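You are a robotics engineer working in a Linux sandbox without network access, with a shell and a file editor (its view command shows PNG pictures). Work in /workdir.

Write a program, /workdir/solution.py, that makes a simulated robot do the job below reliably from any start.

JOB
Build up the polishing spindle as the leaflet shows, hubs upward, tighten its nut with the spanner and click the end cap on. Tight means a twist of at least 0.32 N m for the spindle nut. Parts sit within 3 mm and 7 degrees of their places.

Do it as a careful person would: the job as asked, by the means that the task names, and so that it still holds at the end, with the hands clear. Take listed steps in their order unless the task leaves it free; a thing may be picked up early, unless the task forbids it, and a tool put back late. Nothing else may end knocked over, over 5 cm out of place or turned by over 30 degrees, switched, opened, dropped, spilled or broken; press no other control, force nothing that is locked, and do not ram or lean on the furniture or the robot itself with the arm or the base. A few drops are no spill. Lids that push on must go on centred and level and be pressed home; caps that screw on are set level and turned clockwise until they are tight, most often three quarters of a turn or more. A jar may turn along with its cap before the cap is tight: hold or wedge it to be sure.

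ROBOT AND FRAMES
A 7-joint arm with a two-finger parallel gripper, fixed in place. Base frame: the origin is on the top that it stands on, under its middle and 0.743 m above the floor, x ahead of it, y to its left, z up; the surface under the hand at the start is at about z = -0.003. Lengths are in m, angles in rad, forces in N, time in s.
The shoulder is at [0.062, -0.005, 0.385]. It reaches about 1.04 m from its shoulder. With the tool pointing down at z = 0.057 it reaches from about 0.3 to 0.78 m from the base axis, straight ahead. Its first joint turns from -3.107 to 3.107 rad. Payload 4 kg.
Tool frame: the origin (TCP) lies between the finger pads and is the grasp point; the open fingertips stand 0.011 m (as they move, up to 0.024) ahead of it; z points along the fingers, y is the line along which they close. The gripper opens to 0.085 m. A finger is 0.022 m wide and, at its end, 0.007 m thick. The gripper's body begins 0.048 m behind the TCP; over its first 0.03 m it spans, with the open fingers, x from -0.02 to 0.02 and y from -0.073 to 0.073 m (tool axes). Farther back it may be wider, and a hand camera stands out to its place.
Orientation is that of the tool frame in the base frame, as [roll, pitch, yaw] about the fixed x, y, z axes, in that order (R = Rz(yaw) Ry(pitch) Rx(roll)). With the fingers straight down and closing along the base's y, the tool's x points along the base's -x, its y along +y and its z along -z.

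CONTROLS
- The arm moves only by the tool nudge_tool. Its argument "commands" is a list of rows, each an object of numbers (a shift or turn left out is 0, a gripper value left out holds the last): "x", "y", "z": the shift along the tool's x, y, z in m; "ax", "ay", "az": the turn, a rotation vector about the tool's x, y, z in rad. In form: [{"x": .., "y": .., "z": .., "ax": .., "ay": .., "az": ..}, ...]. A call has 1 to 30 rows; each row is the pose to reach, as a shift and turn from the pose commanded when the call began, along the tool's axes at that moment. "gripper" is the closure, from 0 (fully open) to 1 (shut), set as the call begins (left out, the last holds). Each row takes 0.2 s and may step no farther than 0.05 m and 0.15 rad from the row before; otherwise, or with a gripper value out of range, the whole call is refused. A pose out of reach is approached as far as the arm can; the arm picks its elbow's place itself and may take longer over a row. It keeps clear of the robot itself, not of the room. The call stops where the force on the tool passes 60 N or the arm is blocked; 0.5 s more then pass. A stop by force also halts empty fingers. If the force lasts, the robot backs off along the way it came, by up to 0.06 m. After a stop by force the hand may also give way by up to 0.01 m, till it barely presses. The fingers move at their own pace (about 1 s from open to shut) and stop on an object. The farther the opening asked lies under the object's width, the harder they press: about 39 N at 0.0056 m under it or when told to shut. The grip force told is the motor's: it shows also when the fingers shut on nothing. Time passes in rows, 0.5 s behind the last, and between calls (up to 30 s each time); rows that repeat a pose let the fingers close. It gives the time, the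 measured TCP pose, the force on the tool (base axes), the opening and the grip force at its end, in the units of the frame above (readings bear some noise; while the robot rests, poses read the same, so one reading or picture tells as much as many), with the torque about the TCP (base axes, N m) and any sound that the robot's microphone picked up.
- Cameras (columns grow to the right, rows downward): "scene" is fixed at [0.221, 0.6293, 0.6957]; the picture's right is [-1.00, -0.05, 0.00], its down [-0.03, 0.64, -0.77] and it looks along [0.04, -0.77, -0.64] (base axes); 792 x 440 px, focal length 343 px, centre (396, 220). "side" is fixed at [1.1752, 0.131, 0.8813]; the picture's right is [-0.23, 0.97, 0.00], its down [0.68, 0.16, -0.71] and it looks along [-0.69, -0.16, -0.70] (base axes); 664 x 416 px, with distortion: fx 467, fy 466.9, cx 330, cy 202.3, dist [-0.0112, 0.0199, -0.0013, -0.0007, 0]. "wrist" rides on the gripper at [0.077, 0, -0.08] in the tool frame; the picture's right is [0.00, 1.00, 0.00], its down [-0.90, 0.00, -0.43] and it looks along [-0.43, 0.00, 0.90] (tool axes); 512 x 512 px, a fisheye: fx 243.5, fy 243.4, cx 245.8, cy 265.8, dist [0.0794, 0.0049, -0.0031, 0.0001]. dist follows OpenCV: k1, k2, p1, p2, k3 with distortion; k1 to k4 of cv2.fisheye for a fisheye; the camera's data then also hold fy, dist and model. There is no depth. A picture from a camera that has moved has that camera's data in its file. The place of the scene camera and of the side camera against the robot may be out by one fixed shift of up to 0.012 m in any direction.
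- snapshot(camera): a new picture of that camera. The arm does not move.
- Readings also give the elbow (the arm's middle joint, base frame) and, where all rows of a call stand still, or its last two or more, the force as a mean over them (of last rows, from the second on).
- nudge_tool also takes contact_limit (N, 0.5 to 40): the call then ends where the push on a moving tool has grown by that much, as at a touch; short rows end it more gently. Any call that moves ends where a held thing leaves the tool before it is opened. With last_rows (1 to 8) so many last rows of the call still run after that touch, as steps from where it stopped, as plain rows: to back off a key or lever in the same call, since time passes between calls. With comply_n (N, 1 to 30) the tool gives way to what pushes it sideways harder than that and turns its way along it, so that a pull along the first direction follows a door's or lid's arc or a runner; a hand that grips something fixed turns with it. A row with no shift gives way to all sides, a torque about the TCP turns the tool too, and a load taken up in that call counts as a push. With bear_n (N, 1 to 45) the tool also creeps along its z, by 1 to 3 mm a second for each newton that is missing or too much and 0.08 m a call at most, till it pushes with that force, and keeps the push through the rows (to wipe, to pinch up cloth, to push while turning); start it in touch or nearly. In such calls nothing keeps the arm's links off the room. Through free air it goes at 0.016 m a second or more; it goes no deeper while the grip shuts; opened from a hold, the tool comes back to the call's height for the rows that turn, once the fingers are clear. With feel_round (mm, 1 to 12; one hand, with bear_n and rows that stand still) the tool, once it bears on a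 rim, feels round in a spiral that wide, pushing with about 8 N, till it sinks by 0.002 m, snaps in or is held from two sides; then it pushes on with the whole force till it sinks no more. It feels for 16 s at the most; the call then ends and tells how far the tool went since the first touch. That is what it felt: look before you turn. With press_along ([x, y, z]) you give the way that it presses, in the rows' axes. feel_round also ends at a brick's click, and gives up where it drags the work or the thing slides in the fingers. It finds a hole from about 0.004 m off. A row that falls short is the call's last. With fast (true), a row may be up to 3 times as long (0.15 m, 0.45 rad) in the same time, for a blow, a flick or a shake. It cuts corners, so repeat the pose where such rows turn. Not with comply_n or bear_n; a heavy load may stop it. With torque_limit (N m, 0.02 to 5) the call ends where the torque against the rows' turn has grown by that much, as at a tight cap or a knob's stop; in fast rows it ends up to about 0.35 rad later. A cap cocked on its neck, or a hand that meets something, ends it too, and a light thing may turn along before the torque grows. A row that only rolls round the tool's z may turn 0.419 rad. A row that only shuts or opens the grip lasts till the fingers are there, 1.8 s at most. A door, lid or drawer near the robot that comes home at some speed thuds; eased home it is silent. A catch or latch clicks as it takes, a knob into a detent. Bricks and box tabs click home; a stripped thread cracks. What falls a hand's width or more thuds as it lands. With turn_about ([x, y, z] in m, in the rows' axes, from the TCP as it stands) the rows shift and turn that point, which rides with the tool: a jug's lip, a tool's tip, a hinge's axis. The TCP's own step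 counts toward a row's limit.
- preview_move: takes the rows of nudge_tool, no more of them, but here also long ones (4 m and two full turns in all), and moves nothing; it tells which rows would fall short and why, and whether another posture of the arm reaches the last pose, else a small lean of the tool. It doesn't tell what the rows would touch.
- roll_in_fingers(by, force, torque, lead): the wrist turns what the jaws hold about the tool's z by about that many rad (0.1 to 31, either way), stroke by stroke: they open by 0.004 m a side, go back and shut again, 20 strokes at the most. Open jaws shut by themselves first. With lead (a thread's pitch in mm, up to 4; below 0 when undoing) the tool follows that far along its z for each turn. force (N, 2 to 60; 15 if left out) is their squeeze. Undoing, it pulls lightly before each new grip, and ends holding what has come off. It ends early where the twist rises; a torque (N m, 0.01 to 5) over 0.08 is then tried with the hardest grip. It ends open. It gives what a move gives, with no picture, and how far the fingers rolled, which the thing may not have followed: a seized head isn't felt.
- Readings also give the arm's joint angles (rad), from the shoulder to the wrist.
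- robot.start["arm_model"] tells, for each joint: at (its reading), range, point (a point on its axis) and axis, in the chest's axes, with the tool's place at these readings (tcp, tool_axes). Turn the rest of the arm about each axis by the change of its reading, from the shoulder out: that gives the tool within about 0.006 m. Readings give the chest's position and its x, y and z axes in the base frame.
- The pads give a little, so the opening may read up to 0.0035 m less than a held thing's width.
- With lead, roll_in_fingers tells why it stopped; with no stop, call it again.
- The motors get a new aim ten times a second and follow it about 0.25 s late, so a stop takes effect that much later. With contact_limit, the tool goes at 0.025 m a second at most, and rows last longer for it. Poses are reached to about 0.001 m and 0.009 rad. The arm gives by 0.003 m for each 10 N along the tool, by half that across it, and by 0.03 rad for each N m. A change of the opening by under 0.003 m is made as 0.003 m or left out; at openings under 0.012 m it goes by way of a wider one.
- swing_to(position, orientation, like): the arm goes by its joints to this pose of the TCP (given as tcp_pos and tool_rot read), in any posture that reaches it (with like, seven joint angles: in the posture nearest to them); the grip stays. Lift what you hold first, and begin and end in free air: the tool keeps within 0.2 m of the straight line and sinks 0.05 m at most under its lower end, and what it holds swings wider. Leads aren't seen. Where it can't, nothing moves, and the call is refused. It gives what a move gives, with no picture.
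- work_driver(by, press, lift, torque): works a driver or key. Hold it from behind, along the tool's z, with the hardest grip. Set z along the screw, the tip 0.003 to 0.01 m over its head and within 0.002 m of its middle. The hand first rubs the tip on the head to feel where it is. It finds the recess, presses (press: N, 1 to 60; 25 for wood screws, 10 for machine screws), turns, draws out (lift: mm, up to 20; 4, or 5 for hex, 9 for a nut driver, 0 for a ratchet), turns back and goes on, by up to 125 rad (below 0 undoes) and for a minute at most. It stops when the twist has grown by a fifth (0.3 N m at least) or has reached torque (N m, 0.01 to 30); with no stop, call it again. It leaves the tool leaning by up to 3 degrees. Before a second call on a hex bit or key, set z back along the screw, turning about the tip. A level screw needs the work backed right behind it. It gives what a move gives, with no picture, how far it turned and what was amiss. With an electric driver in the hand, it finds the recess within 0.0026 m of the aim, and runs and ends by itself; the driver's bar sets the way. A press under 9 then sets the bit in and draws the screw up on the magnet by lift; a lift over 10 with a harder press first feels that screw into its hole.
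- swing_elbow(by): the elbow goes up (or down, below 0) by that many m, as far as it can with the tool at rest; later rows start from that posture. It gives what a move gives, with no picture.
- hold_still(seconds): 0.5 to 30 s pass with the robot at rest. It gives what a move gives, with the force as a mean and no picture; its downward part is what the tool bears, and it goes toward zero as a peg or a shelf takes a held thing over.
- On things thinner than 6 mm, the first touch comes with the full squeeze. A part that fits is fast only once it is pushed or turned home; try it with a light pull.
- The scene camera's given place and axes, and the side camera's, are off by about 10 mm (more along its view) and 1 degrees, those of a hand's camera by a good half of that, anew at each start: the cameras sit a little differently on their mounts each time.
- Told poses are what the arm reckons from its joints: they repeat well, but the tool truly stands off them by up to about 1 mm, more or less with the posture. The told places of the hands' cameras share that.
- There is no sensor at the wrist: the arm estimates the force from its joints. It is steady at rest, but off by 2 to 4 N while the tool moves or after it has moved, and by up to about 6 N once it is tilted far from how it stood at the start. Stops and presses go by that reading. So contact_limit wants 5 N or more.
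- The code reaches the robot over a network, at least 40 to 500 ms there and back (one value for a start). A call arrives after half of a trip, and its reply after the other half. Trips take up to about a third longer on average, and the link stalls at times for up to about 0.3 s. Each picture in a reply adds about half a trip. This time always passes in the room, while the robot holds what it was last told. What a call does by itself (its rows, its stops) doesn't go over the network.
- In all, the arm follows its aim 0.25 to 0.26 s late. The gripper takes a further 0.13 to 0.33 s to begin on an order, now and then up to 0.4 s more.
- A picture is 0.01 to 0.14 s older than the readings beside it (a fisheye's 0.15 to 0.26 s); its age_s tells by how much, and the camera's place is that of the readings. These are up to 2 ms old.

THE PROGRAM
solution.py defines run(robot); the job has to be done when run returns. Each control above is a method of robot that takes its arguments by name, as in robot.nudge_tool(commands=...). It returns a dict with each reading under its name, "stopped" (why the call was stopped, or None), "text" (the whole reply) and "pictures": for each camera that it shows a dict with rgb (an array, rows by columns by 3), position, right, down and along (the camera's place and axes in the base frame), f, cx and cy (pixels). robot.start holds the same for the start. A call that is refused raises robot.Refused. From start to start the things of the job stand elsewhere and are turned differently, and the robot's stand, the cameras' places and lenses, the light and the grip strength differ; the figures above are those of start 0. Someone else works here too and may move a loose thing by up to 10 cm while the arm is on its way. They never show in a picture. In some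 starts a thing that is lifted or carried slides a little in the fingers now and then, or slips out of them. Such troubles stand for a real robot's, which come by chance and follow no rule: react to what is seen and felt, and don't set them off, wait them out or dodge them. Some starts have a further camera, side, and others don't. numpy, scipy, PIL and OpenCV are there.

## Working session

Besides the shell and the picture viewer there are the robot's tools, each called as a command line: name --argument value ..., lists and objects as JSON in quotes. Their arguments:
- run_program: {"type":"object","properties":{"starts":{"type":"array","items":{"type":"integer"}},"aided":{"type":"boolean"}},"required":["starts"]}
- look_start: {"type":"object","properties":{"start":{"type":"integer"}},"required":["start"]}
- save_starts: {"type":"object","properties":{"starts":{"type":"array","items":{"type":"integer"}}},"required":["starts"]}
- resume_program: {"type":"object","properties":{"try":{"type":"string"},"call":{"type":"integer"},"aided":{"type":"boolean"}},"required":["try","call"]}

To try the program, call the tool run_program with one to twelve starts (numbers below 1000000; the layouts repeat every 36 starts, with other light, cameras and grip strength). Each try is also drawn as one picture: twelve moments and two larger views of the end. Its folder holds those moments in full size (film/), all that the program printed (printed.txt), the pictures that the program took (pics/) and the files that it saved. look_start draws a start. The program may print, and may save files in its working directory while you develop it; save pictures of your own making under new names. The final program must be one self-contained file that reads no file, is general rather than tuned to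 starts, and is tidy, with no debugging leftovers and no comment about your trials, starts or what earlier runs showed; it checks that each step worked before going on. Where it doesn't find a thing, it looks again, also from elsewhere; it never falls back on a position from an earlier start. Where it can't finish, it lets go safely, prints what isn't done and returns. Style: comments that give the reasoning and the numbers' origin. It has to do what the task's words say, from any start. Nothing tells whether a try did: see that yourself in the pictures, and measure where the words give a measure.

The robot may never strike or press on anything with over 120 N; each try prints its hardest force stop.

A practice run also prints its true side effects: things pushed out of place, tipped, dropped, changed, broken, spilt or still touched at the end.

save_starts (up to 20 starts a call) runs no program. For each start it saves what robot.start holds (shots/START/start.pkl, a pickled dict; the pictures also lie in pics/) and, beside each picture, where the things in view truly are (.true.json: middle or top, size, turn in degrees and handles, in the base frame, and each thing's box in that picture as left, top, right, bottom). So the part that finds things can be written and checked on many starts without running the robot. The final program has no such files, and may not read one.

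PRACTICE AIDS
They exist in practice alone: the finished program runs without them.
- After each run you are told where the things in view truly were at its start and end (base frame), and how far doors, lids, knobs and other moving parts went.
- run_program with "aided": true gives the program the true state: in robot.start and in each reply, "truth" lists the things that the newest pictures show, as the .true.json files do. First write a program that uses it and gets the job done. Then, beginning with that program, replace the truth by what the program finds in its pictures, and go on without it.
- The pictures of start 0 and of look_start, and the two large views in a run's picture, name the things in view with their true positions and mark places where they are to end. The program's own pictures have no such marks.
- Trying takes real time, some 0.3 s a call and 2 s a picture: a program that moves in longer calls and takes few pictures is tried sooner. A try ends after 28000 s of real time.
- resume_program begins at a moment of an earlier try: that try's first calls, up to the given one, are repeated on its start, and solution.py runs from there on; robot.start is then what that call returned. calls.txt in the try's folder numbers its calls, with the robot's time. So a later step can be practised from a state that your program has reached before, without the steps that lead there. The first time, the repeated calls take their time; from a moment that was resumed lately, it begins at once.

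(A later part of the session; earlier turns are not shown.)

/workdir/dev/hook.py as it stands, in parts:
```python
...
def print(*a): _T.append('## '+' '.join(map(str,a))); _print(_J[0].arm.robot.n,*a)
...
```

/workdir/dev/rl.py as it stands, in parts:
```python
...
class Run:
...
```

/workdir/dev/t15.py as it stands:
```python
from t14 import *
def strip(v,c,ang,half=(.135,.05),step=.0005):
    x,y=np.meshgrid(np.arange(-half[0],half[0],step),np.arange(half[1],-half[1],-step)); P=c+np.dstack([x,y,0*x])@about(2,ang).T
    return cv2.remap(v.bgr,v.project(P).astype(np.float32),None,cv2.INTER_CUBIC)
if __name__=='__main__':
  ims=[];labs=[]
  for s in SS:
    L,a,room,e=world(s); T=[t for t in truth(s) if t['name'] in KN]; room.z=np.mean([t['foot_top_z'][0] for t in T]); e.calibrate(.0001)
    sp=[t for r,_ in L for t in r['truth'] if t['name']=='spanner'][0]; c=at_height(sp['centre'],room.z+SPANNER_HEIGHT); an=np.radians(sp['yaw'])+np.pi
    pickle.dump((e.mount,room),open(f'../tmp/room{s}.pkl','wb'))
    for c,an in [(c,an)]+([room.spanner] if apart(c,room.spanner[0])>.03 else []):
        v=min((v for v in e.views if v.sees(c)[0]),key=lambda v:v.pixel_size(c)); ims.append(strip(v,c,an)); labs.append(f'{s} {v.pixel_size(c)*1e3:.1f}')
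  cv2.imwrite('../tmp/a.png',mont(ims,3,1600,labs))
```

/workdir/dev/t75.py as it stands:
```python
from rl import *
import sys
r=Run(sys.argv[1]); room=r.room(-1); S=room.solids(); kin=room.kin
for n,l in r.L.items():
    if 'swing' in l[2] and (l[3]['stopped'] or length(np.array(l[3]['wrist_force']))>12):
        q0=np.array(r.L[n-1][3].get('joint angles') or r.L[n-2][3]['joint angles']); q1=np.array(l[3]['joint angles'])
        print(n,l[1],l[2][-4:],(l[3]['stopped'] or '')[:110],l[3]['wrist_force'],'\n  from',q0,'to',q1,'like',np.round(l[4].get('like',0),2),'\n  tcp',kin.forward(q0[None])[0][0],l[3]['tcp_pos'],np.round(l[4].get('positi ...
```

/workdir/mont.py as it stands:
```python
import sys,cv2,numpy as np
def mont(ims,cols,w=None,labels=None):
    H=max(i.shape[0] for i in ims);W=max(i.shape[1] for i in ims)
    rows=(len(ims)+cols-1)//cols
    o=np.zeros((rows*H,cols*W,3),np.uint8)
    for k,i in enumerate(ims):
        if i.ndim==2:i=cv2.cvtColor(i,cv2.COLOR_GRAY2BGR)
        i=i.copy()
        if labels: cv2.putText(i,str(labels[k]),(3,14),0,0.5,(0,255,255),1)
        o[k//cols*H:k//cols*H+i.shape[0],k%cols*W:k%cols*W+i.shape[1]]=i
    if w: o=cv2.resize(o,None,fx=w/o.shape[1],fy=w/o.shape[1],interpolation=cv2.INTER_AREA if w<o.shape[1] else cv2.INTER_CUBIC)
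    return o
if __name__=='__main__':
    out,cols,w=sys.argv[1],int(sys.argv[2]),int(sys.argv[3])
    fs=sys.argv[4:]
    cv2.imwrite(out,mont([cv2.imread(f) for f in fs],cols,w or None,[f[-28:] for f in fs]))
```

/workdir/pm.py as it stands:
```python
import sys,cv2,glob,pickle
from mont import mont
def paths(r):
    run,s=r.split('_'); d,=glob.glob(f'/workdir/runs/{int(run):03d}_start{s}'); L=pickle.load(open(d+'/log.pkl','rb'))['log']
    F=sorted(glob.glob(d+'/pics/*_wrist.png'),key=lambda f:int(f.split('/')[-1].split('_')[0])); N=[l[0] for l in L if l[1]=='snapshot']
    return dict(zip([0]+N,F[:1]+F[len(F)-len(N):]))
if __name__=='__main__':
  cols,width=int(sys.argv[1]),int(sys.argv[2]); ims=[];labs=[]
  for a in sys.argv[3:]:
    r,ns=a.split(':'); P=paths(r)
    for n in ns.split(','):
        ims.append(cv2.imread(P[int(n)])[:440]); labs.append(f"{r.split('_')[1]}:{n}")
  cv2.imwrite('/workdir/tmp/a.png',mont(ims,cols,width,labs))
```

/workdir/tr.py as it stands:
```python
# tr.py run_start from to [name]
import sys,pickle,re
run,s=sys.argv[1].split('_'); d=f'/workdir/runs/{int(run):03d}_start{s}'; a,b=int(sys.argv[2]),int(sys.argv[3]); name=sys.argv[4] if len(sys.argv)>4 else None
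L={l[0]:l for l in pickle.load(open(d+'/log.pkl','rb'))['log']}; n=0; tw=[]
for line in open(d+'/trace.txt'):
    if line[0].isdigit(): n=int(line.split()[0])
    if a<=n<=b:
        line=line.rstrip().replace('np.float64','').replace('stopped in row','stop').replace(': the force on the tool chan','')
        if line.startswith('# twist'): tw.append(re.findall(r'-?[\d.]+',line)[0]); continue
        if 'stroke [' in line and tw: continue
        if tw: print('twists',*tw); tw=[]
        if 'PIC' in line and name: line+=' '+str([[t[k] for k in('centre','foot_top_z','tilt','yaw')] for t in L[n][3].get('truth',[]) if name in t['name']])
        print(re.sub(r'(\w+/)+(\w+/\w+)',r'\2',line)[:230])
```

run_program --starts '[216,217,218,219,220,221,222,223,224,225,226,232]'

```text
start 216: the program ran to its end; ended at 1093 s after 493 calls; force stops 0; side effects: none; picture: runs/050_start216/film.png
truly, at the start (base frame, m): shaft collar middle [0.659, -0.069, -0.003], turned 132.0 degrees; flange middle [0.595, -0.012, -0.005], turned 62.0 degrees; felt wheel middle [0.647, 0.081, 0.005], turned -141.0 degrees; flange middle [0.357, 0.146, -0.005], turned 112.0 degrees; spacer middle [0.79, -0.134, 0.0], turned -130.0 degrees; flange middle [0.545, 0.182, -0.005], turned 144.0 degrees; brush wheel middle [0.536, -0.124, 0.005], turned 42.0 degrees; flange middle [0.194, 0.146, -0.005], turned 159.0 degrees; spacer middle [0.32, 0.236, 0.0], turned 6.0 degrees; flange middle [0.389, -0.089, -0.005], turned 172.0 degrees; mop wheel middle [0.228, -0.003, 0.005], turned -122.0 degrees; flange middle [0.523, 0.099, -0.005], turned -124.0 degrees; thrust washer middle [0.318, 0.051, -0.005], turned 163.0 degrees; spindle nut middle [0.345, 0.385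, -0.005], turned 162.0 degrees; end cap middle [0.4, 0.197, 0.0], turned 102.0 degrees
truly, at the end (base frame, m): shaft collar middle [0.434, 0.042, 0.027], turned -168.0 degrees; flange middle [0.435, 0.042, 0.037], turned 83.0 degrees; felt wheel middle [0.434, 0.042, 0.056], turned -121.0 degrees; flange middle [0.434, 0.042, 0.165], turned 74.0 degrees; spacer middle [0.434, 0.042, 0.087], turned -70.0 degrees; flange middle [0.434, 0.042, 0.074], turned 146.0 degrees; brush wheel middle [0.434, 0.042, 0.119], turned 34.0 degrees; flange middle [0.434, 0.042, 0.202], turned -161.0 degrees; spacer middle [0.434, 0.042, 0.151], turned -44.0 degrees; flange middle [0.434, 0.042, 0.138], turned 149.0 degrees; mop wheel middle [0.434, 0.042, 0.183], turned -93.0 degrees; flange middle [0.434, 0.043, 0.101], turned -144.0 degrees; thrust washer middle [0.434, 0.042, 0.21], turned 154.0 degrees; spindle nut middle [0.434, 0.042, 0.219], turned 160.0 degrees; end cap middle [0.434, 0.042, 0.239], turned 101.0 degrees
493 The spindle is built up.

start 217: the program ran to its end; ended at 1183 s after 486 calls; force stops 0; side effects: none; picture: runs/050_start217/film.png
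truly, at the start (base frame, m): shaft collar middle [0.722, -0.416, -0.002], turned 160.0 degrees; flange middle [0.744, -0.215, -0.004], turned 122.0 degrees; felt wheel middle [0.783, -0.574, 0.006], turned -75.0 degrees; flange middle [0.423, -0.115, -0.004], turned -158.0 degrees; spacer middle [0.522, -0.453, 0.001], turned -39.0 degrees; flange middle [0.815, -0.333, -0.004], turned -29.0 degrees; brush wheel middle [0.591, -0.381, 0.006], turned -69.0 degrees; flange middle [0.637, -0.092, -0.004], turned -50.0 degrees; spacer middle [0.413, -0.003, 0.001], turned -50.0 degrees; flange middle [0.687, -0.154, -0.004], turned 114.0 degrees; mop wheel middle [0.326, -0.036, 0.006], turned -131.0 degrees; flange middle [0.359, -0.238, -0.004], turned -152.0 degrees; thrust washer middle [0.528, 0.075, -0.004], turned -70.0 degrees; spindle nut middle [0.488, -0.092, -0.003], turned -65.0 degrees; end cap middle [0.495, -0.03, 0.001], turned -27.0 degrees
truly, at the end (base frame, m): shaft collar middle [0.527, -0.209, 0.028], turned 131.0 degrees; flange middle [0.527, -0.209, 0.075], turned 82.0 degrees; felt wheel middle [0.527, -0.209, 0.057], turned -128.0 degrees; flange middle [0.527, -0.209, 0.203], turned -140.0 degrees; spacer middle [0.527, -0.209, 0.089], turned -49.0 degrees; flange middle [0.527, -0.209, 0.038], turned -77.0 degrees; brush wheel middle [0.527, -0.209, 0.121], turned -77.0 degrees; flange middle [0.527, -0.209, 0.139], turned -81.0 degrees; spacer middle [0.527, -0.209, 0.153], turned -30.0 degrees; flange middle [0.527, -0.209, 0.102], turned 94.0 degrees; mop wheel middle [0.527, -0.209, 0.184], turned -111.0 degrees; flange middle [0.527, -0.209, 0.166], turned -109.0 degrees; thrust washer middle [0.527, -0.209, 0.211], turned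 -99.0 degrees; spindle nut middle [0.527, -0.209, 0.221], turned -50.0 degrees; end cap middle [0.527, -0.209, 0.24], turned -87.0 degrees
486 The spindle is built up.

start 218: the program ran to its end; ended at 1013 s after 483 calls; force stops 0; side effects: none; picture: runs/050_start218/film.png
truly, at the start (base frame, m): shaft collar middle [0.764, -0.058, -0.004], turned -32.0 degrees; flange middle [0.578, -0.039, -0.005], turned 40.0 degrees; felt wheel middle [0.842, -0.139, 0.004], turned 134.0 degrees; flange middle [0.362, -0.075, -0.005], turned -23.0 degrees; spacer middle [0.597, 0.128, -0.001], turned 99.0 degrees; flange middle [0.454, -0.138, -0.005], turned 130.0 degrees; brush wheel middle [0.676, -0.228, 0.004], turned -33.0 degrees; flange middle [0.389, 0.199, -0.005], turned -136.0 degrees; spacer middle [0.589, 0.058, -0.001], turned -167.0 degrees; flange middle [0.649, 0.023, -0.005], turned -125.0 degrees; mop wheel middle [0.29, 0.085, 0.004], turned -81.0 degrees; flange middle [0.535, -0.151, -0.005], turned 48.0 degrees; thrust washer middle [0.476, 0.17, -0.006], turned -18.0 degrees; spindle nut middle [0.389, 0.287, -0.005], turned -45.0 degrees; end cap middle [0.56, 0.095, 0.0], turned 34.0 degrees
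truly, at the end (base frame, m): shaft collar middle [0.466, -0.008, 0.026], turned -142.0 degrees; flange middle [0.466, -0.008, 0.074], turned 60.0 degrees; felt wheel middle [0.466, -0.007, 0.055], turned 109.0 degrees; flange middle [0.466, -0.008, 0.202], turned -33.0 degrees; spacer middle [0.466, -0.008, 0.087], turned 79.0 degrees; flange middle [0.466, -0.008, 0.138], turned -1.0 degrees; brush wheel middle [0.466, -0.008, 0.119], turned -53.0 degrees; flange middle [0.466, -0.008, 0.165], turned -154.0 degrees; spacer middle [0.466, -0.008, 0.151], turned 174.0 degrees; flange middle [0.466, -0.008, 0.037], turned -175.0 degrees; mop wheel middle [0.466, -0.008, 0.183], turned -91.0 degrees; flange middle [0.466, -0.008, 0.101], turned 58.0 degrees; thrust washer middle [0.466, -0.008, 0.21], turned -58.0 degrees; spindle nut middle [0.466, -0.008, 0.219], turned -60.0 degrees; end cap middle [0.466, -0.008, 0.239], turned -6.0 degrees
483 The spindle is built up.

start 219: the program ran to its end; ended at 1290 s after 599 calls; force stops 0; side effects: none; picture: runs/050_start219/film.png
truly, at the start (base frame, m): shaft collar middle [0.376, -0.062, 0.0], turned 160.0 degrees; flange middle [0.402, 0.187, -0.001], turned -75.0 degrees; felt wheel middle [0.254, 0.151, 0.008], turned 22.0 degrees; flange middle [0.681, -0.118, -0.001], turned 47.0 degrees; spacer middle [0.27, -0.041, 0.003], turned 129.0 degrees; flange middle [0.555, -0.03, -0.001], turned 97.0 degrees; brush wheel middle [0.392, 0.061, 0.008], turned 176.0 degrees; flange middle [0.836, 0.028, -0.001], turned 51.0 degrees; spacer middle [0.685, 0.24, 0.003], turned 150.0 degrees; flange middle [0.552, 0.245, -0.001], turned -93.0 degrees; mop wheel middle [0.716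, 0.148, 0.008], turned 11.0 degrees; flange middle [0.666, 0.029, -0.001], turned -149.0 degrees; thrust washer middle [0.741, 0.253, -0.002], turned -112.0 degrees; spindle nut middle [0.593, -0.092, -0.001], turned -155.0 degrees; end cap middle [0.626, -0.041, 0.004], turned -76.0 degrees
truly, at the end (base frame, m): shaft collar middle [0.533, 0.094, 0.03], turned 168.0 degrees; flange middle [0.533, 0.095, 0.205], turned -85.0 degrees; felt wheel middle [0.534, 0.094, 0.059], turned -38.0 degrees; flange middle [0.533, 0.095, 0.078], turned 74.0 degrees; spacer middle [0.534, 0.095, 0.155], turned -171.0 degrees; flange middle [0.533, 0.095, 0.168], turned 116.0 degrees; brush wheel middle [0.533, 0.094, 0.123], turned -159.0 degrees; flange middle [0.534, 0.095, 0.041], turned 83.0 degrees; spacer middle [0.533, 0.094, 0.091], turned 90.0 degrees; flange middle [0.533, 0.094, 0.142], turned -152.0 degrees; mop wheel middle [0.533, 0.094, 0.187], turned 30.0 degrees; flange middle [0.533, 0.094, 0.105], turned -119.0 degrees; thrust washer middle [0.533, 0.094, 0.214], turned -91.0 degrees; spindle nut middle [0.533, 0.095, 0.223], turned -110.0 degrees; end cap middle [0.533, 0.095, 0.242], turned -48.0 degrees
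422 Trying to tighten the nut: it slipped out of the fingers.
599 The spindle is built up.

start 220: the program ran to its end; ended at 1062 s after 514 calls; force stops 0; side effects: none; picture: runs/050_start220/film.png
truly, at the start (base frame, m): shaft collar middle [0.855, 0.201, 0.0], turned 88.0 degrees; flange middle [0.524, 0.279, -0.001], turned -131.0 degrees; felt wheel middle [0.646, 0.246, 0.008], turned 173.0 degrees; flange middle [0.447, 0.05, -0.001], turned 99.0 degrees; spacer middle [0.775, 0.221, 0.003], turned -96.0 degrees; flange middle [0.56, 0.126, -0.001], turned -128.0 degrees; brush wheel middle [0.688, 0.075, 0.008], turned 158.0 degrees; flange middle [0.299, 0.289, -0.001], turned 156.0 degrees; spacer middle [0.546, 0.348, 0.003], turned 50.0 degrees; flange middle [0.392, 0.268, -0.001], turned -77.0 degrees; mop wheel middle [0.297, 0.171, 0.008], turned -10.0 degrees; flange middle [0.398, 0.187, -0.001], turned -103.0 degrees; thrust washer middle [0.231, 0.334, -0.002], turned 103.0 degrees; spindle nut middle [0.404, 0.335, -0.001], turned -114.0 degrees; end cap middle [0.317, -0.025, 0.004], turned -169.0 degrees
truly, at the end (base frame, m): shaft collar middle [0.48, 0.169, 0.03], turned 57.0 degrees; flange middle [0.48, 0.169, 0.041], turned -164.0 degrees; felt wheel middle [0.479, 0.169, 0.059], turned 144.0 degrees; flange middle [0.479, 0.169, 0.142], turned 110.0 degrees; spacer middle [0.479, 0.169, 0.091], turned -46.0 degrees; flange middle [0.479, 0.169, 0.078], turned -139.0 degrees; brush wheel middle [0.479, 0.169, 0.123], turned 148.0 degrees; flange middle [0.48, 0.169, 0.206], turned 144.0 degrees; spacer middle [0.48, 0.169, 0.155], turned 59.0 degrees; flange middle [0.479, 0.169, 0.105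], turned -107.0 degrees; mop wheel middle [0.479, 0.169, 0.187], turned -1.0 degrees; flange middle [0.479, 0.169, 0.169], turned -123.0 degrees; thrust washer middle [0.479, 0.169, 0.214], turned 102.0 degrees; spindle nut middle [0.479, 0.169, 0.223], turned -130.0 degrees; end cap middle [0.479, 0.169, 0.243], turned 53.0 degrees
514 The spindle is built up.

start 221: the program ran to its end; ended at 1147 s after 569 calls; force stops 0; side effects: none; picture: runs/050_start221/film.png
truly, at the start (base frame, m): shaft collar middle [0.716, -0.036, 0.0], turned 124.0 degrees; flange middle [0.663, 0.057, -0.002], turned -62.0 degrees; felt wheel middle [0.713, -0.225, 0.008], turned -60.0 degrees; flange middle [0.489, 0.255, -0.002], turned -122.0 degrees; spacer middle [0.564, -0.061, 0.003], turned -69.0 degrees; flange middle [0.824, -0.013, -0.002], turned -11.0 degrees; brush wheel middle [0.472, -0.149, 0.008], turned -80.0 degrees; flange middle [0.353, 0.216, -0.002], turned 53.0 degrees; spacer middle [0.346, -0.083, 0.003], turned 144.0 degrees; flange middle [0.537, 0.07, -0.002], turned -33.0 degrees; mop wheel middle [0.306, 0.08, 0.008], turned 166.0 degrees; flange middle [0.284, 0.392, -0.002], turned -21.0 degrees; thrust washer middle [0.554, 0.192, -0.002], turned -157.0 degrees; spindle nut middle [0.207, 0.147, -0.001], turned 133.0 degrees; end cap middle [0.42, -0.052, 0.003], turned -106.0 degrees
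truly, at the end (base frame, m): shaft collar middle [0.462, 0.029, 0.03], turned 100.0 degrees; flange middle [0.462, 0.029, 0.077], turned -98.0 degrees; felt wheel middle [0.462, 0.029, 0.059], turned -68.0 degrees; flange middle [0.461, 0.029, 0.104], turned -161.0 degrees; spacer middle [0.461, 0.029, 0.091], turned -54.0 degrees; flange middle [0.462, 0.029, 0.04], turned -37.0 degrees; brush wheel middle [0.462, 0.029, 0.123], turned -61.0 degrees; flange middle [0.461, 0.029, 0.205], turned 34.0 degrees; spacer middle [0.462, 0.029, 0.155], turned 163.0 degrees; flange middle [0.461, 0.029, 0.141], turned -14.0 degrees; mop wheel middle [0.461, 0.029, 0.187], turned 136.0 degrees; flange middle [0.462, 0.029, 0.168], turned -70.0 degrees; thrust washer middle [0.461, 0.029, 0.214], turned 162.0 degrees; spindle nut middle [0.462, 0.029, 0.223], turned -30.0 degrees; end cap middle [0.462, 0.029, 0.242], turned -66.0 degrees
568 The spindle is built up.

start 222: the program ran to its end; ended at 1105 s after 477 calls; force stops 0; side effects: none; picture: runs/050_start222/film.png
truly, at the start (base frame, m): shaft collar middle [0.699, -0.236, 0.006], turned 4.0 degrees; flange middle [0.678, 0.069, 0.005], turned 148.0 degrees; felt wheel middle [0.891, -0.281, 0.014], turned -41.0 degrees; flange middle [0.633, -0.015, 0.005], turned 74.0 degrees; spacer middle [0.669, -0.147, 0.009], turned 43.0 degrees; flange middle [0.714, -0.072, 0.005], turned 3.0 degrees; brush wheel middle [0.545, -0.188, 0.014], turned 30.0 degrees; flange middle [0.455, 0.25, 0.005], turned 113.0 degrees; spacer middle [0.235, 0.137, 0.009], turned -98.0 degrees; flange middle [0.392, 0.094, 0.005], turned -79.0 degrees; mop wheel middle [0.301, 0.008, 0.014],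 turned -63.0 degrees; flange middle [0.314, 0.171, 0.005], turned -129.0 degrees; thrust washer middle [0.478, 0.163, 0.004], turned 86.0 degrees; spindle nut middle [0.343, 0.232, 0.005], turned 116.0 degrees; end cap middle [0.558, 0.14, 0.01], turned 46.0 degrees
truly, at the end (base frame, m): shaft collar middle [0.499, -0.011, 0.036], turned -16.0 degrees; flange middle [0.499, -0.011, 0.084], turned 113.0 degrees; felt wheel middle [0.499, -0.011, 0.065], turned -90.0 degrees; flange middle [0.499, -0.011, 0.11], turned 55.0 degrees; spacer middle [0.499, -0.011, 0.097], turned 21.0 degrees; flange middle [0.499, -0.012, 0.047], turned -27.0 degrees; brush wheel middle [0.499, -0.011, 0.129], turned 40.0 degrees; flange middle [0.499, -0.011, 0.147], turned 93.0 degrees; spacer middle [0.499, -0.011, 0.161], turned -157.0 degrees; flange middle [0.499, -0.011, 0.174], turned -88.0 degrees; mop wheel middle [0.499, -0.011, 0.193], turned -69.0 degrees; flange middle [0.499, -0.011, 0.211], turned -120.0 degrees; thrust washer middle [0.5, -0.011, 0.22], turned 64.0 degrees; spindle nut middle [0.499, -0.011, 0.229], turned 121.0 degrees; end cap middle [0.499, -0.011, 0.248], turned 55.0 degrees; leaflet middle [0.407, -0.359, 0.133], turned 149.0 degrees
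477 The spindle is built up.

start 223: the program ran to its end; ended at 1128 s after 512 calls; force stops 0; side effects: none; picture: runs/050_start223/film.png
truly, at the start (base frame, m): shaft collar middle [0.525, -0.059, -0.001], turned -7.0 degrees; flange middle [0.337, -0.217, -0.002], turned -63.0 degrees; felt wheel middle [0.762, -0.466, 0.007], turned -171.0 degrees; flange middle [0.427, 0.061, -0.002], turned 131.0 degrees; spacer middle [0.578, -0.278, 0.002], turned -26.0 degrees; flange middle [0.841, -0.377, -0.002], turned 179.0 degrees; brush wheel middle [0.514, -0.367, 0.007], turned 32.0 degrees; flange middle [0.376, 0.151, -0.002], turned 96.0 degrees; spacer middle [0.228, -0.018, 0.002], turned -145.0 degrees; flange middle [0.639, -0.155, -0.002], turned -41.0 degrees; mop wheel middle [0.283, -0.126, 0.007], turned 46.0 degrees; flange middle [0.377, -0.056, -0.002], turned -132.0 degrees; thrust washer middle [0.332, 0.08, -0.003], turned -10.0 degrees; spindle nut middle [0.333, 0.018, -0.002], turned 32.0 degrees; end cap middle [0.376, -0.271, 0.003], turned -36.0 degrees
truly, at the end (base frame, m): shaft collar middle [0.454, -0.175, 0.029], turned -58.0 degrees; flange middle [0.454, -0.176, 0.14], turned -54.0 degrees; felt wheel middle [0.454, -0.175, 0.058], turned -122.0 degrees; flange middle [0.454, -0.175, 0.103], turned 100.0 degrees; spacer middle [0.454, -0.175, 0.09], turned -56.0 degrees; flange middle [0.454, -0.175, 0.04], turned -141.0 degrees; brush wheel middle [0.454, -0.176, 0.122], turned 21.0 degrees; flange middle [0.454, -0.175, 0.167], turned 59.0 degrees; spacer middle [0.454, -0.175, 0.154], turned 174.0 degrees; flange middle [0.454, -0.175, 0.077], turned -41.0 degrees; mop wheel middle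 [0.454, -0.175, 0.186], turned 0.0 degrees; flange middle [0.454, -0.175, 0.204], turned -141.0 degrees; thrust washer middle [0.454, -0.175, 0.213], turned -53.0 degrees; spindle nut middle [0.454, -0.175, 0.222], turned -180.0 degrees; end cap middle [0.454, -0.175, 0.241], turned 14.0 degrees
295 Trying to put on the mop wheel (step 12): the mop wheel does not stand where it was seen.
512 The spindle is built up.

start 224: the program ran to its end; ended at 1130 s after 501 calls; force stops 0; side effects: none; picture: runs/050_start224/film.png
truly, at the start (base frame, m): shaft collar middle [0.639, -0.148, -0.001], turned -27.0 degrees; flange middle [0.546, -0.332, -0.002], turned 7.0 degrees; felt wheel middle [0.687, -0.397, 0.007], turned -27.0 degrees; flange middle [0.345, 0.403, -0.002], turned -164.0 degrees; spacer middle [0.556, -0.148, 0.002], turned 95.0 degrees; flange middle [0.749, -0.153, -0.002], turned 54.0 degrees; brush wheel middle [0.494, -0.225, 0.007], turned 152.0 degrees; flange middle [0.589, 0.005, -0.002], turned -67.0 degrees; spacer middle [0.38, 0.221, 0.002], turned 17.0 degrees; flange middle [0.767, -0.275, -0.002], turned 34.0 degrees; mop wheel middle [0.288, 0.138, 0.007], turned -50.0 degrees; flange middle [0.315, 0.03, -0.002], turned -35.0 degrees; thrust washer middle [0.534, 0.155, -0.003], turned 37.0 degrees; spindle nut middle [0.258, -0.092, -0.002], turned -179.0 degrees; end cap middle [0.355, -0.127, 0.003], turned -40.0 degrees
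truly, at the end (base frame, m): shaft collar middle [0.448, -0.032, 0.029], turned -169.0 degrees; flange middle [0.449, -0.032, 0.103], turned -2.0 degrees; felt wheel middle [0.448, -0.032, 0.058], turned -35.0 degrees; flange middle [0.449, -0.033, 0.167], turned 134.0 degrees; spacer middle [0.449, -0.033, 0.09], turned 84.0 degrees; flange middle [0.448, -0.032, 0.077], turned 18.0 degrees; brush wheel middle [0.449, -0.032, 0.122], turned 151.0 degrees; flange middle [0.449, -0.032, 0.14], turned -87.0 degrees; spacer middle [0.449, -0.032, 0.154], turned -3.0 degrees; flange middle [0.449, -0.032, 0.04], turned 14.0 degrees; mop wheel middle [0.448, -0.032, 0.186], turned -49.0 degrees; flange middle [0.448, -0.032, 0.204], turned -55.0 degrees; thrust washer middle [0.448, -0.032, 0.213], turned -2.0 degrees; spindle nut middle [0.449, -0.032, 0.222], turned -30.0 degrees; end cap middle [0.449, -0.032, 0.241], turned -20.0 degrees; leaflet middle [0.327, -0.361, 0.126], turned 125.0 degrees
501 The spindle is built up.

start 225: the program ran to its end; ended at 1135 s after 541 calls; force stops 0; side effects: none; picture: runs/050_start225/film.png
truly, at the start (base frame, m): shaft collar middle [0.698, 0.283, -0.002], turned 89.0 degrees; flange middle [0.323, 0.431, -0.003], turned 107.0 degrees; felt wheel middle [0.925, 0.43, 0.006], turned 143.0 degrees; flange middle [0.658, 0.199, -0.003], turned -48.0 degrees; spacer middle [0.704, 0.442, 0.001], turned -10.0 degrees; flange middle [0.832, 0.297, -0.003], turned 104.0 degrees; brush wheel middle [0.48, 0.194, 0.006], turned 112.0 degrees; flange middle [0.403, 0.474, -0.003], turned -108.0 degrees; spacer middle [0.579, 0.433, 0.001], turned -147.0 degrees; flange middle [0.631, 0.309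, -0.003], turned 173.0 degrees; mop wheel middle [0.319, 0.314, 0.006], turned 87.0 degrees; flange middle [0.421, 0.381, -0.003], turned 62.0 degrees; thrust washer middle [0.425, 0.078, -0.004], turned 55.0 degrees; spindle nut middle [0.242, 0.452, -0.003], turned -85.0 degrees; end cap middle [0.209, 0.227, 0.002], turned 143.0 degrees
truly, at the end (base frame, m): shaft collar middle [0.528, 0.326, 0.028], turned 79.0 degrees; flange middle [0.527, 0.326, 0.203], turned 45.0 degrees; felt wheel middle [0.527, 0.327, 0.057], turned -148.0 degrees; flange middle [0.527, 0.327, 0.102], turned -41.0 degrees; spacer middle [0.528, 0.327, 0.089], turned 14.0 degrees; flange middle [0.527, 0.327, 0.039], turned 164.0 degrees; brush wheel middle [0.527, 0.327, 0.121], turned 128.0 degrees; flange middle [0.528, 0.327, 0.139], turned -133.0 degrees; spacer middle [0.528, 0.327, 0.153], turned 155.0 degrees; flange middle [0.528, 0.327, 0.076], turned -178.0 degrees; mop wheel middle [0.527, 0.326, 0.185], turned 55.0 degrees; flange middle [0.528, 0.327, 0.166], turned 11.0 degrees; thrust washer middle [0.528, 0.327, 0.212], turned 45.0 degrees; spindle nut middle [0.527, 0.327, 0.221], turned -80.0 degrees; end cap middle [0.527, 0.327, 0.24], turned 14.0 degrees; leaflet middle [0.709, -0.045, 0.125], turned -174.0 degrees
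235 Trying to put on the spacer (step 10): the spacer does not stand where it was seen.
541 The spindle is built up.

start 226: the program ran to its end; ended at 1214 s after 532 calls; force stops 0; side effects: none; picture: runs/050_start226/film.png
truly, at the start (base frame, m): shaft collar middle [0.378, -0.667, 0.0], turned -39.0 degrees; flange middle [0.502, -0.571, -0.001], turned 63.0 degrees; felt wheel middle [0.232, -0.581, 0.008], turned -155.0 degrees; flange middle [0.426, -0.19, -0.001], turned -121.0 degrees; spacer middle [0.502, -0.428, 0.003], turned -91.0 degrees; flange middle [0.479, -0.769, -0.001], turned 72.0 degrees; brush wheel middle [0.386, -0.475, 0.008], turned 116.0 degrees; flange middle [0.198, -0.347, -0.001], turned 77.0 degrees; spacer middle [0.569, 0.014, 0.003], turned 142.0 degrees; flange middle [0.268, -0.704, -0.001], turned -172.0 degrees; mop wheel middle [0.268, -0.109, 0.008], turned -169.0 degrees; flange middle [0.495, -0.297, -0.001], turned -160.0 degrees; thrust washer middle [0.473, -0.117, -0.002], turned 36.0 degrees; spindle nut middle [0.395, -0.043, -0.001], turned -68.0 degrees; end cap middle [0.412, -0.086, 0.004], turned 102.0 degrees
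truly, at the end (base frame, m): shaft collar middle [0.345, -0.323, 0.03], turned -48.0 degrees; flange middle [0.345, -0.323, 0.104], turned 24.0 degrees; felt wheel middle [0.345, -0.322, 0.059], turned -153.0 degrees; flange middle [0.345, -0.322, 0.168], turned -131.0 degrees; spacer middle [0.345, -0.322, 0.091], turned -120.0 degrees; flange middle [0.345, -0.323, 0.041], turned 18.0 degrees; brush wheel middle [0.345, -0.322, 0.123], turned 103.0 degrees; flange middle [0.345, -0.322, 0.205], turned 114.0 degrees; spacer middle [0.345, -0.322, 0.155], turned 103.0 degrees; flange middle [0.345, -0.322, 0.078], turned 172.0 degrees; mop wheel middle [0.345, -0.322, 0.187], turned 171.0 degrees; flange middle [0.345, -0.322, 0.141], turned 172.0 degrees; thrust washer middle [0.345, -0.322, 0.214], turned -16.0 degrees; spindle nut middle [0.345, -0.322, 0.223], turned -71.0 degrees; end cap middle [0.345, -0.322, 0.243], turned 22.0 degrees
113 Trying to put on the flange (step 3): it slipped out of the fingers.
423 Trying to tighten the nut: it slipped out of the fingers.
532 The spindle is built up.

start 232: the program ran to its end; ended at 196 s after 83 calls; force stops 1, the hardest at 71 N; side effects: none; picture: runs/050_start232/film.png
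truly, at the start (base frame, m): shaft collar middle [0.679, -0.102, 0.002], turned 19.0 degrees; flange middle [0.822, -0.387, 0.001], turned 11.0 degrees; felt wheel middle [0.754, -0.313, 0.01], turned 132.0 degrees; flange middle [0.409, 0.157, 0.001], turned -59.0 degrees; spacer middle [0.651, -0.024, 0.005], turned -73.0 degrees; flange middle [0.571, -0.203, 0.001], turned 41.0 degrees; brush wheel middle [0.612, -0.36, 0.01], turned -7.0 degrees; flange middle [0.424, -0.126, 0.001], turned -123.0 degrees; spacer middle [0.336, 0.254, 0.005], turned 5.0 degrees; flange middle [0.796, -0.107, 0.001], turned 36.0 degrees; mop wheel middle [0.352, 0.018, 0.01], turned 126.0 degrees; flange middle [0.454, 0.073, 0.001], turned 142.0 degrees; thrust washer middle [0.596, 0.033, 0.0], turned -154.0 degrees; spindle nut middle [0.571, 0.077, 0.001], turned 33.0 degrees; end cap middle [0.317, -0.216, 0.006], turned 144.0 degrees
truly, at the end (base frame, m): shaft collar middle [0.679, -0.102, 0.002], turned 19.0 degrees; flange middle [0.822, -0.387, 0.001], turned 11.0 degrees; felt wheel middle [0.754, -0.313, 0.01], turned 132.0 degrees; flange middle [0.409, 0.157, 0.001], turned -59.0 degrees; spacer middle [0.651, -0.024, 0.005], turned -73.0 degrees; flange middle [0.571, -0.203, 0.001], turned 41.0 degrees; brush wheel middle [0.612, -0.36, 0.01], turned -7.0 degrees; flange middle [0.424, -0.126, 0.001], turned -123.0 degrees; spacer middle [0.336, 0.254, 0.005], turned 5.0 degrees; flange middle [0.796, -0.107, 0.001], turned 36.0 degrees; mop wheel middle [0.352, 0.018, 0.01], turned 126.0 degrees; flange middle [0.454, 0.073, 0.001], turned 142.0 degrees; thrust washer middle [0.596, 0.033, 0.0], turned -154.0 degrees; spindle nut middle [0.571, 0.077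, 0.001], turned 33.0 degrees; end cap middle [0.317, -0.216, 0.006], turned 144.0 degrees
44 Trying to measure the bench: there is no clear way for the arm.
59 Trying to measure the bench: the fingers did not meet the bench where it was seen.
66 Trying to measure the bench: the fingers did not meet the bench where it was seen.
73 Trying to measure the bench: the fingers did not meet the bench where it was seen.
83 Not done: measure the bench; put on the shaft collar (step 2); put on the flange (step 3); put on the felt wheel (step 4); put on the flange (step 5); put on the spacer (step 6); put on the flange (step 7); put on the brush wheel (step 8); put on the flange (step 9); put on the spacer (step 10); put on the flange (step 11); put on the mop wheel (step 12); put on the flange (step 13); put on the thrust washer (step 14); run the nut down; tighten the nut; put the spanner back; put the spanner's rest back; set the cap on the tip; click the cap home.
```

```bash
cd /workdir; python tr.py 50_232 0 83 | cut -c1-260; cd dev; python t75.py 50_232; python - <<'E'
from rl import *
for n in ('50_232','47_160'):
    r=Run(n)
    for st in r.S[:2]: print(st['z'],st['spindle'],st['board'],st['mount'],[(np.round(n,2),round(o,3)) for n,o in st['edges']])
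E
```

```text
# __init__ None
1 2 swing/swing_toward [477.4 -199.5 449.3] F[0 2 2] o85.1
3 PIC look/picture
4 8 swing/swing_toward [433.1 -192.0 449.9] F[1 3 1] o85.1
6 PIC look/picture
7 15 swing/swing_toward [613.5 -458.8 319.2] F[-0 3 1] o85.1
9 PIC look/picture
10 21 swing/swing_toward [468.8 -292.0 320.2] F[0 1 2] o85.1
12 PIC look/picture
13 27 swing/swing_toward [435.9 -273.1 314.2] F[-0 0 2] o85.1
14 31 swing/swing_toward [409.0 -251.1 314.6] F[2 1 0] o85.1
15 34 swing/swing_toward [384.9 -226.9 319.6] F[1 -0 1] o85.1
17 PIC look/picture
18 39 swing/swing_toward [257.4 -49.4 319.8] F[1 0 1] o85.1
20 PIC look/picture
# calibrate [2.6 3.3 -9.7 -8.9 -5.1 -9.1] sp[513.7 -67.8 -4.9] parts 15 None
21 61 swing/swing_toward [557.4 -181.6 93.4] F[1 1 0] o85.1
23 PIC look/picture
24 66 swing/swing_toward [767.9 -101.4 90.3] F[1 0 -0] o85.1
25 69 swing/swing_toward [901.4 -71.9 126.9] F[-0 1 1] o85.1
26 71 swing/swing_toward [973.9 -81.3 157.8] F[-0 2 2] o85.1
27 74 swing/swing_toward [924.2 -93.9 131.2] F[-2 0 0] o85.1
28 76 swing/swing_toward [775.1 -55.0 87.4] F[-1 1 2] o85.1
29 79 swing/swing_toward [573.1 38.9 93.4] F[2 1 2] o85.1
31 PIC look/picture
32 84 swing/swing_toward [528.2 46.8 77.1] F[-1 1 -0] o85.1
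33 86 swing/swing_toward [463.6 62.5 67.6] F[-1 0 0] o85.1
35 PIC look/picture
36 90 swing/swing_toward [596.1 27.3 171.5] F[1 -0 1] o85.1
37 92 swing/swing_toward [666.3 -48.7 310.5] F[1 1 2] o85.1
38 96 swing/swing_toward [699.4 -149.6 295.7] F[-2 -0 1] o85.1
39 99 swing/swing_toward [670.3 -196.2 223.9] F[-1 2 1] o85.1
40 103 swing/swing_toward [518.6 -177.7 118.1] F[1 1 0] o85.1
41 106 swing/swing_toward [421.1 -147.7 92.8] F[2 -0 3] o85.1
43 PIC look/picture
# calibrate [1.1 3.5 -10.0 -8.6 -2.6 -10.9] sp[513.3 -67.0 -5.2] parts 15 Spanner(middle=array([0.2019, 0.1424, 0.0096]), way=(0.3272492347489368), score=(0.5060105572119896))
# persist ('look the bench over', True, 43)
44 124 point_at/jaws [421.4 -147.8 92.9] F[2 -0 3] o0.0
## Trying to measure the bench: there is no clear way for the arm.
45 126 point_at/jaws [421.4 -147.8 92.9] F[2 0 3] o0.0
46 128 swing/swing_toward [463.4 -266.9 201.3] F[0 2 1] o0.0
47 131 swing/swing_toward [385.8 -260.0 302.3] F[1 0 -0] o0.0
48 133 swing/swing_toward [342.5 -196.4 309.9] F[1 2 1] o0.0
49 135 swing/swing_toward [330.5 -197.2 275.5] F[-0 2 0] o0.0
50 137 swing/swing_toward [322.1 -201.7 239.9] F[0 -0 1] o0.0
51 139 swing/swing_toward [305.8 -217.9 188.1] F[2 1 1] o0.0
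52 141 swing/swing_toward [266.7 -248.1 123.7] F[0 0 2] o0.0
53 143 swing/swing_toward [198.6 -288.6 69.4] F[-1 0 1] o0.0
54 145 swing/swing_toward [121.7 -331.9 44.9] F[29 17 8] o0.0
55 146 feel_bench/point_at [123.2 -332.5 47.0] F[28 21 16] o0.0
56 148 feel_bench/shift [122.6 -332.8 46.7] F[-1 1 1] o0.0 stop 3g
57 149 back_off/shift [120.6 -332.5 107.0] F[-0 0 0] o0.0
59 PIC feel_bench/picture
## Trying to measure the bench: the fingers did not meet the bench where it was seen.
60 153 point_at/jaws [120.7 -332.4 106.5] F[-1 0 1] o0.0
61 155 swing/swing_toward [107.4 -315.2 45.8] F[3 0 6] o0.0
62 156 feel_bench/point_at [107.0 -314.4 45.2] F[7 1 11] o0.0
63 158 feel_bench/shift [106.0 -313.9 45.2] F[2 1 3] o0.0 stop 3g
64 159 back_off/shift [103.7 -315.0 104.7] F[1 0 -0] o0.0
66 PIC feel_bench/picture
## Trying to measure the bench: the fingers did not meet the bench where it was seen.
67 163 point_at/jaws [103.7 -314.7 104.8] F[1 0 -0] o0.0
68 166 swing/swing_toward [126.6 -361.8 54.8] F[-4 13 34] o0.0
69 168 feel_bench/point_at [127.0 -362.0 55.1] F[2 -0 2] o0.0 stop 1: the force on the tool passe
70 169 feel_bench/shift [127.0 -361.4 55.3] F[1 1 3] o0.0 stop 3g
71 170 back_off/shift [127.6 -360.8 115.7] F[0 -0 1] o0.0
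73 PIC feel_bench/picture
## Trying to measure the bench: the fingers did not meet the bench where it was seen.
# persist ('measure the bench', False, 73)
74 175 look/jaws [127.7 -360.9 115.0] F[1 -0 1] o85.1
75 179 swing/swing_toward [188.9 -300.5 119.3] F[0 0 2] o85.1
76 182 swing/swing_toward [238.7 -244.5 141.0] F[1 1 -1] o85.1
77 185 swing/swing_toward [274.8 -189.3 171.4] F[-1 -0 1] o85.1
78 188 swing/swing_toward [320.9 -181.5 212.3] F[1 0 0] o85.1
79 190 swing/swing_toward [349.4 -178.6 257.9] F[-0 1 0] o85.1
80 192 swing/swing_toward [360.1 -229.4 388.7] F[-0 0 2] o85.1
81 194 swing/swing_toward [349.9 -241.3 450.2] F[-1 1 -1] o85.1
83 PIC look/picture
## Not done: measure the bench; put on the shaft collar (step 2); put on the flange (step 3); put on the felt wheel (step 4); put on the flange (step 5); put on the spacer (step 6); put on the flange (step 7); put on the brush whe
54 swing_to ['point_at', 'travel', 'swing', 'swing_toward']  [29.0, 17.1, 8.3] 
  from [-1.152  0.806  0.29   2.232 -1.147  0.501 -1.021] to [-0.956  0.916  0.595  2.241 -1.414  0.461 -1.244] like [-1.01  0.93  0.61  2.22 -1.4   0.48 -1.23] 
  tcp [ 0.1985 -0.2895  0.0693] [0.1217, -0.3319, 0.0449] [ 0.106 -0.34   0.044] gap [0.0328 0.0105]
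68 swing_to ['point_at', 'travel', 'swing', 'swing_toward']  [-3.8, 12.6, 33.8] 
  from [-0.89   0.766  0.775  2.306 -1.168  0.559 -1.587] to [-0.915  0.916  0.649  2.152 -1.23   0.506 -2.37 ] like [-0.95  0.94  0.61  2.13 -1.25  0.5  -2.33] 
  tcp [ 0.1034 -0.314   0.1049] [0.1266, -0.3618, 0.0548] [ 0.131 -0.365  0.044] gap [0.0082 0.0138]
-0.005234104551395657 [ 0.5133 -0.067  -0.0052] (array([ 0.5207, -0.4608, -0.0052]), np.float64(3.7299111843077517)) [ 0.0011  0.0035 -0.01   -0.0086 -0.0026 -0.0109] [(array([0.74, 0.67, 0.  ]), np.float64(0.563)), (array([-0.67,  0.74,  0.  ]), np.float64(0.193)), (array([-0.74, -0.67,  0.  ]), np.float64(0.256)), (array([ 0.67, -0.74,  0.  ]), np.float64(1.068))]
-0.005234104551395657 [ 0.5133 -0.067  -0.0052] (array([ 0.5207, -0.4608, -0.0052]), np.float64(3.7299111843077517)) [ 0.0011  0.0035 -0.01   -0.0086 -0.0026 -0.0109] [(array([0.74, 0.67, 0.  ]), np.float64(0.563)), (array([-0.67,  0.74,  0.  ]), np.float64(0.193)), (array([-0.74, -0.67,  0.  ]), np.float64(0.256)), (array([ 0.67, -0.74,  0.  ]), np.float64(1.068))]
-0.0014041043770512056 [ 0.5132 -0.0675 -0.0014] (array([ 0.5176, -0.4568, -0.0014]), np.float64(3.7459111843077517)) [ 0.0003 -0.0021 -0.0056 -0.0046 -0.0014 -0.0049] [(array([0.74, 0.67, 0.  ]), np.float64(0.562)), (array([-0.67,  0.74,  0.  ]), np.float64(0.25)), (array([-0.74, -0.67,  0.  ]), np.float64(0.26)), (array([ 0.67, -0.74,  0.  ]), np.float64(1.075))]
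0.0003997734216584777 [ 0.5132 -0.0673  0.0004] (array([ 0.5174, -0.4555,  0.0004]), np.float64(3.7459111843077517)) [ 0.0002 -0.0028 -0.0079 -0.0067 -0.0012 -0.0052] [(array([0.74, 0.67, 0.  ]), np.float64(0.563)), (array([-0.67,  0.74,  0.  ]), np.float64(0.244)), (array([-0.74, -0.67,  0.  ]), np.float64(0.26)), (array([ 0.67, -0.74,  0.  ]), np.float64(1.075))]
```

View /workdir/runs/050_start232/film.png

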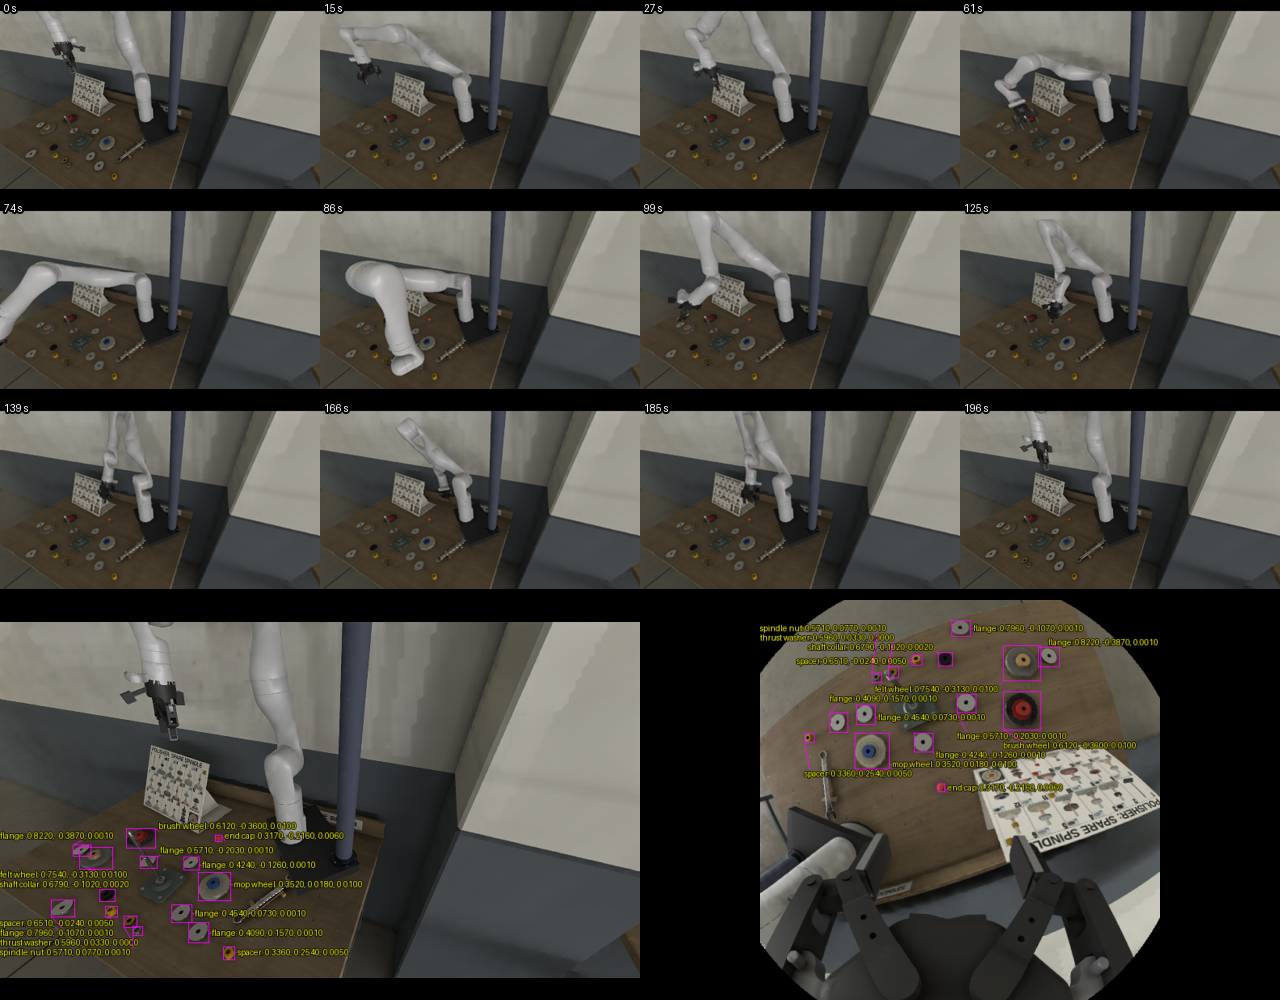

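```bash
cd /workdir; python pm.py 3 1500 50_232:59 50_232:66 50_232:73 50_232:17 50_232:20 50_232:6
```

```text
(no output)
```

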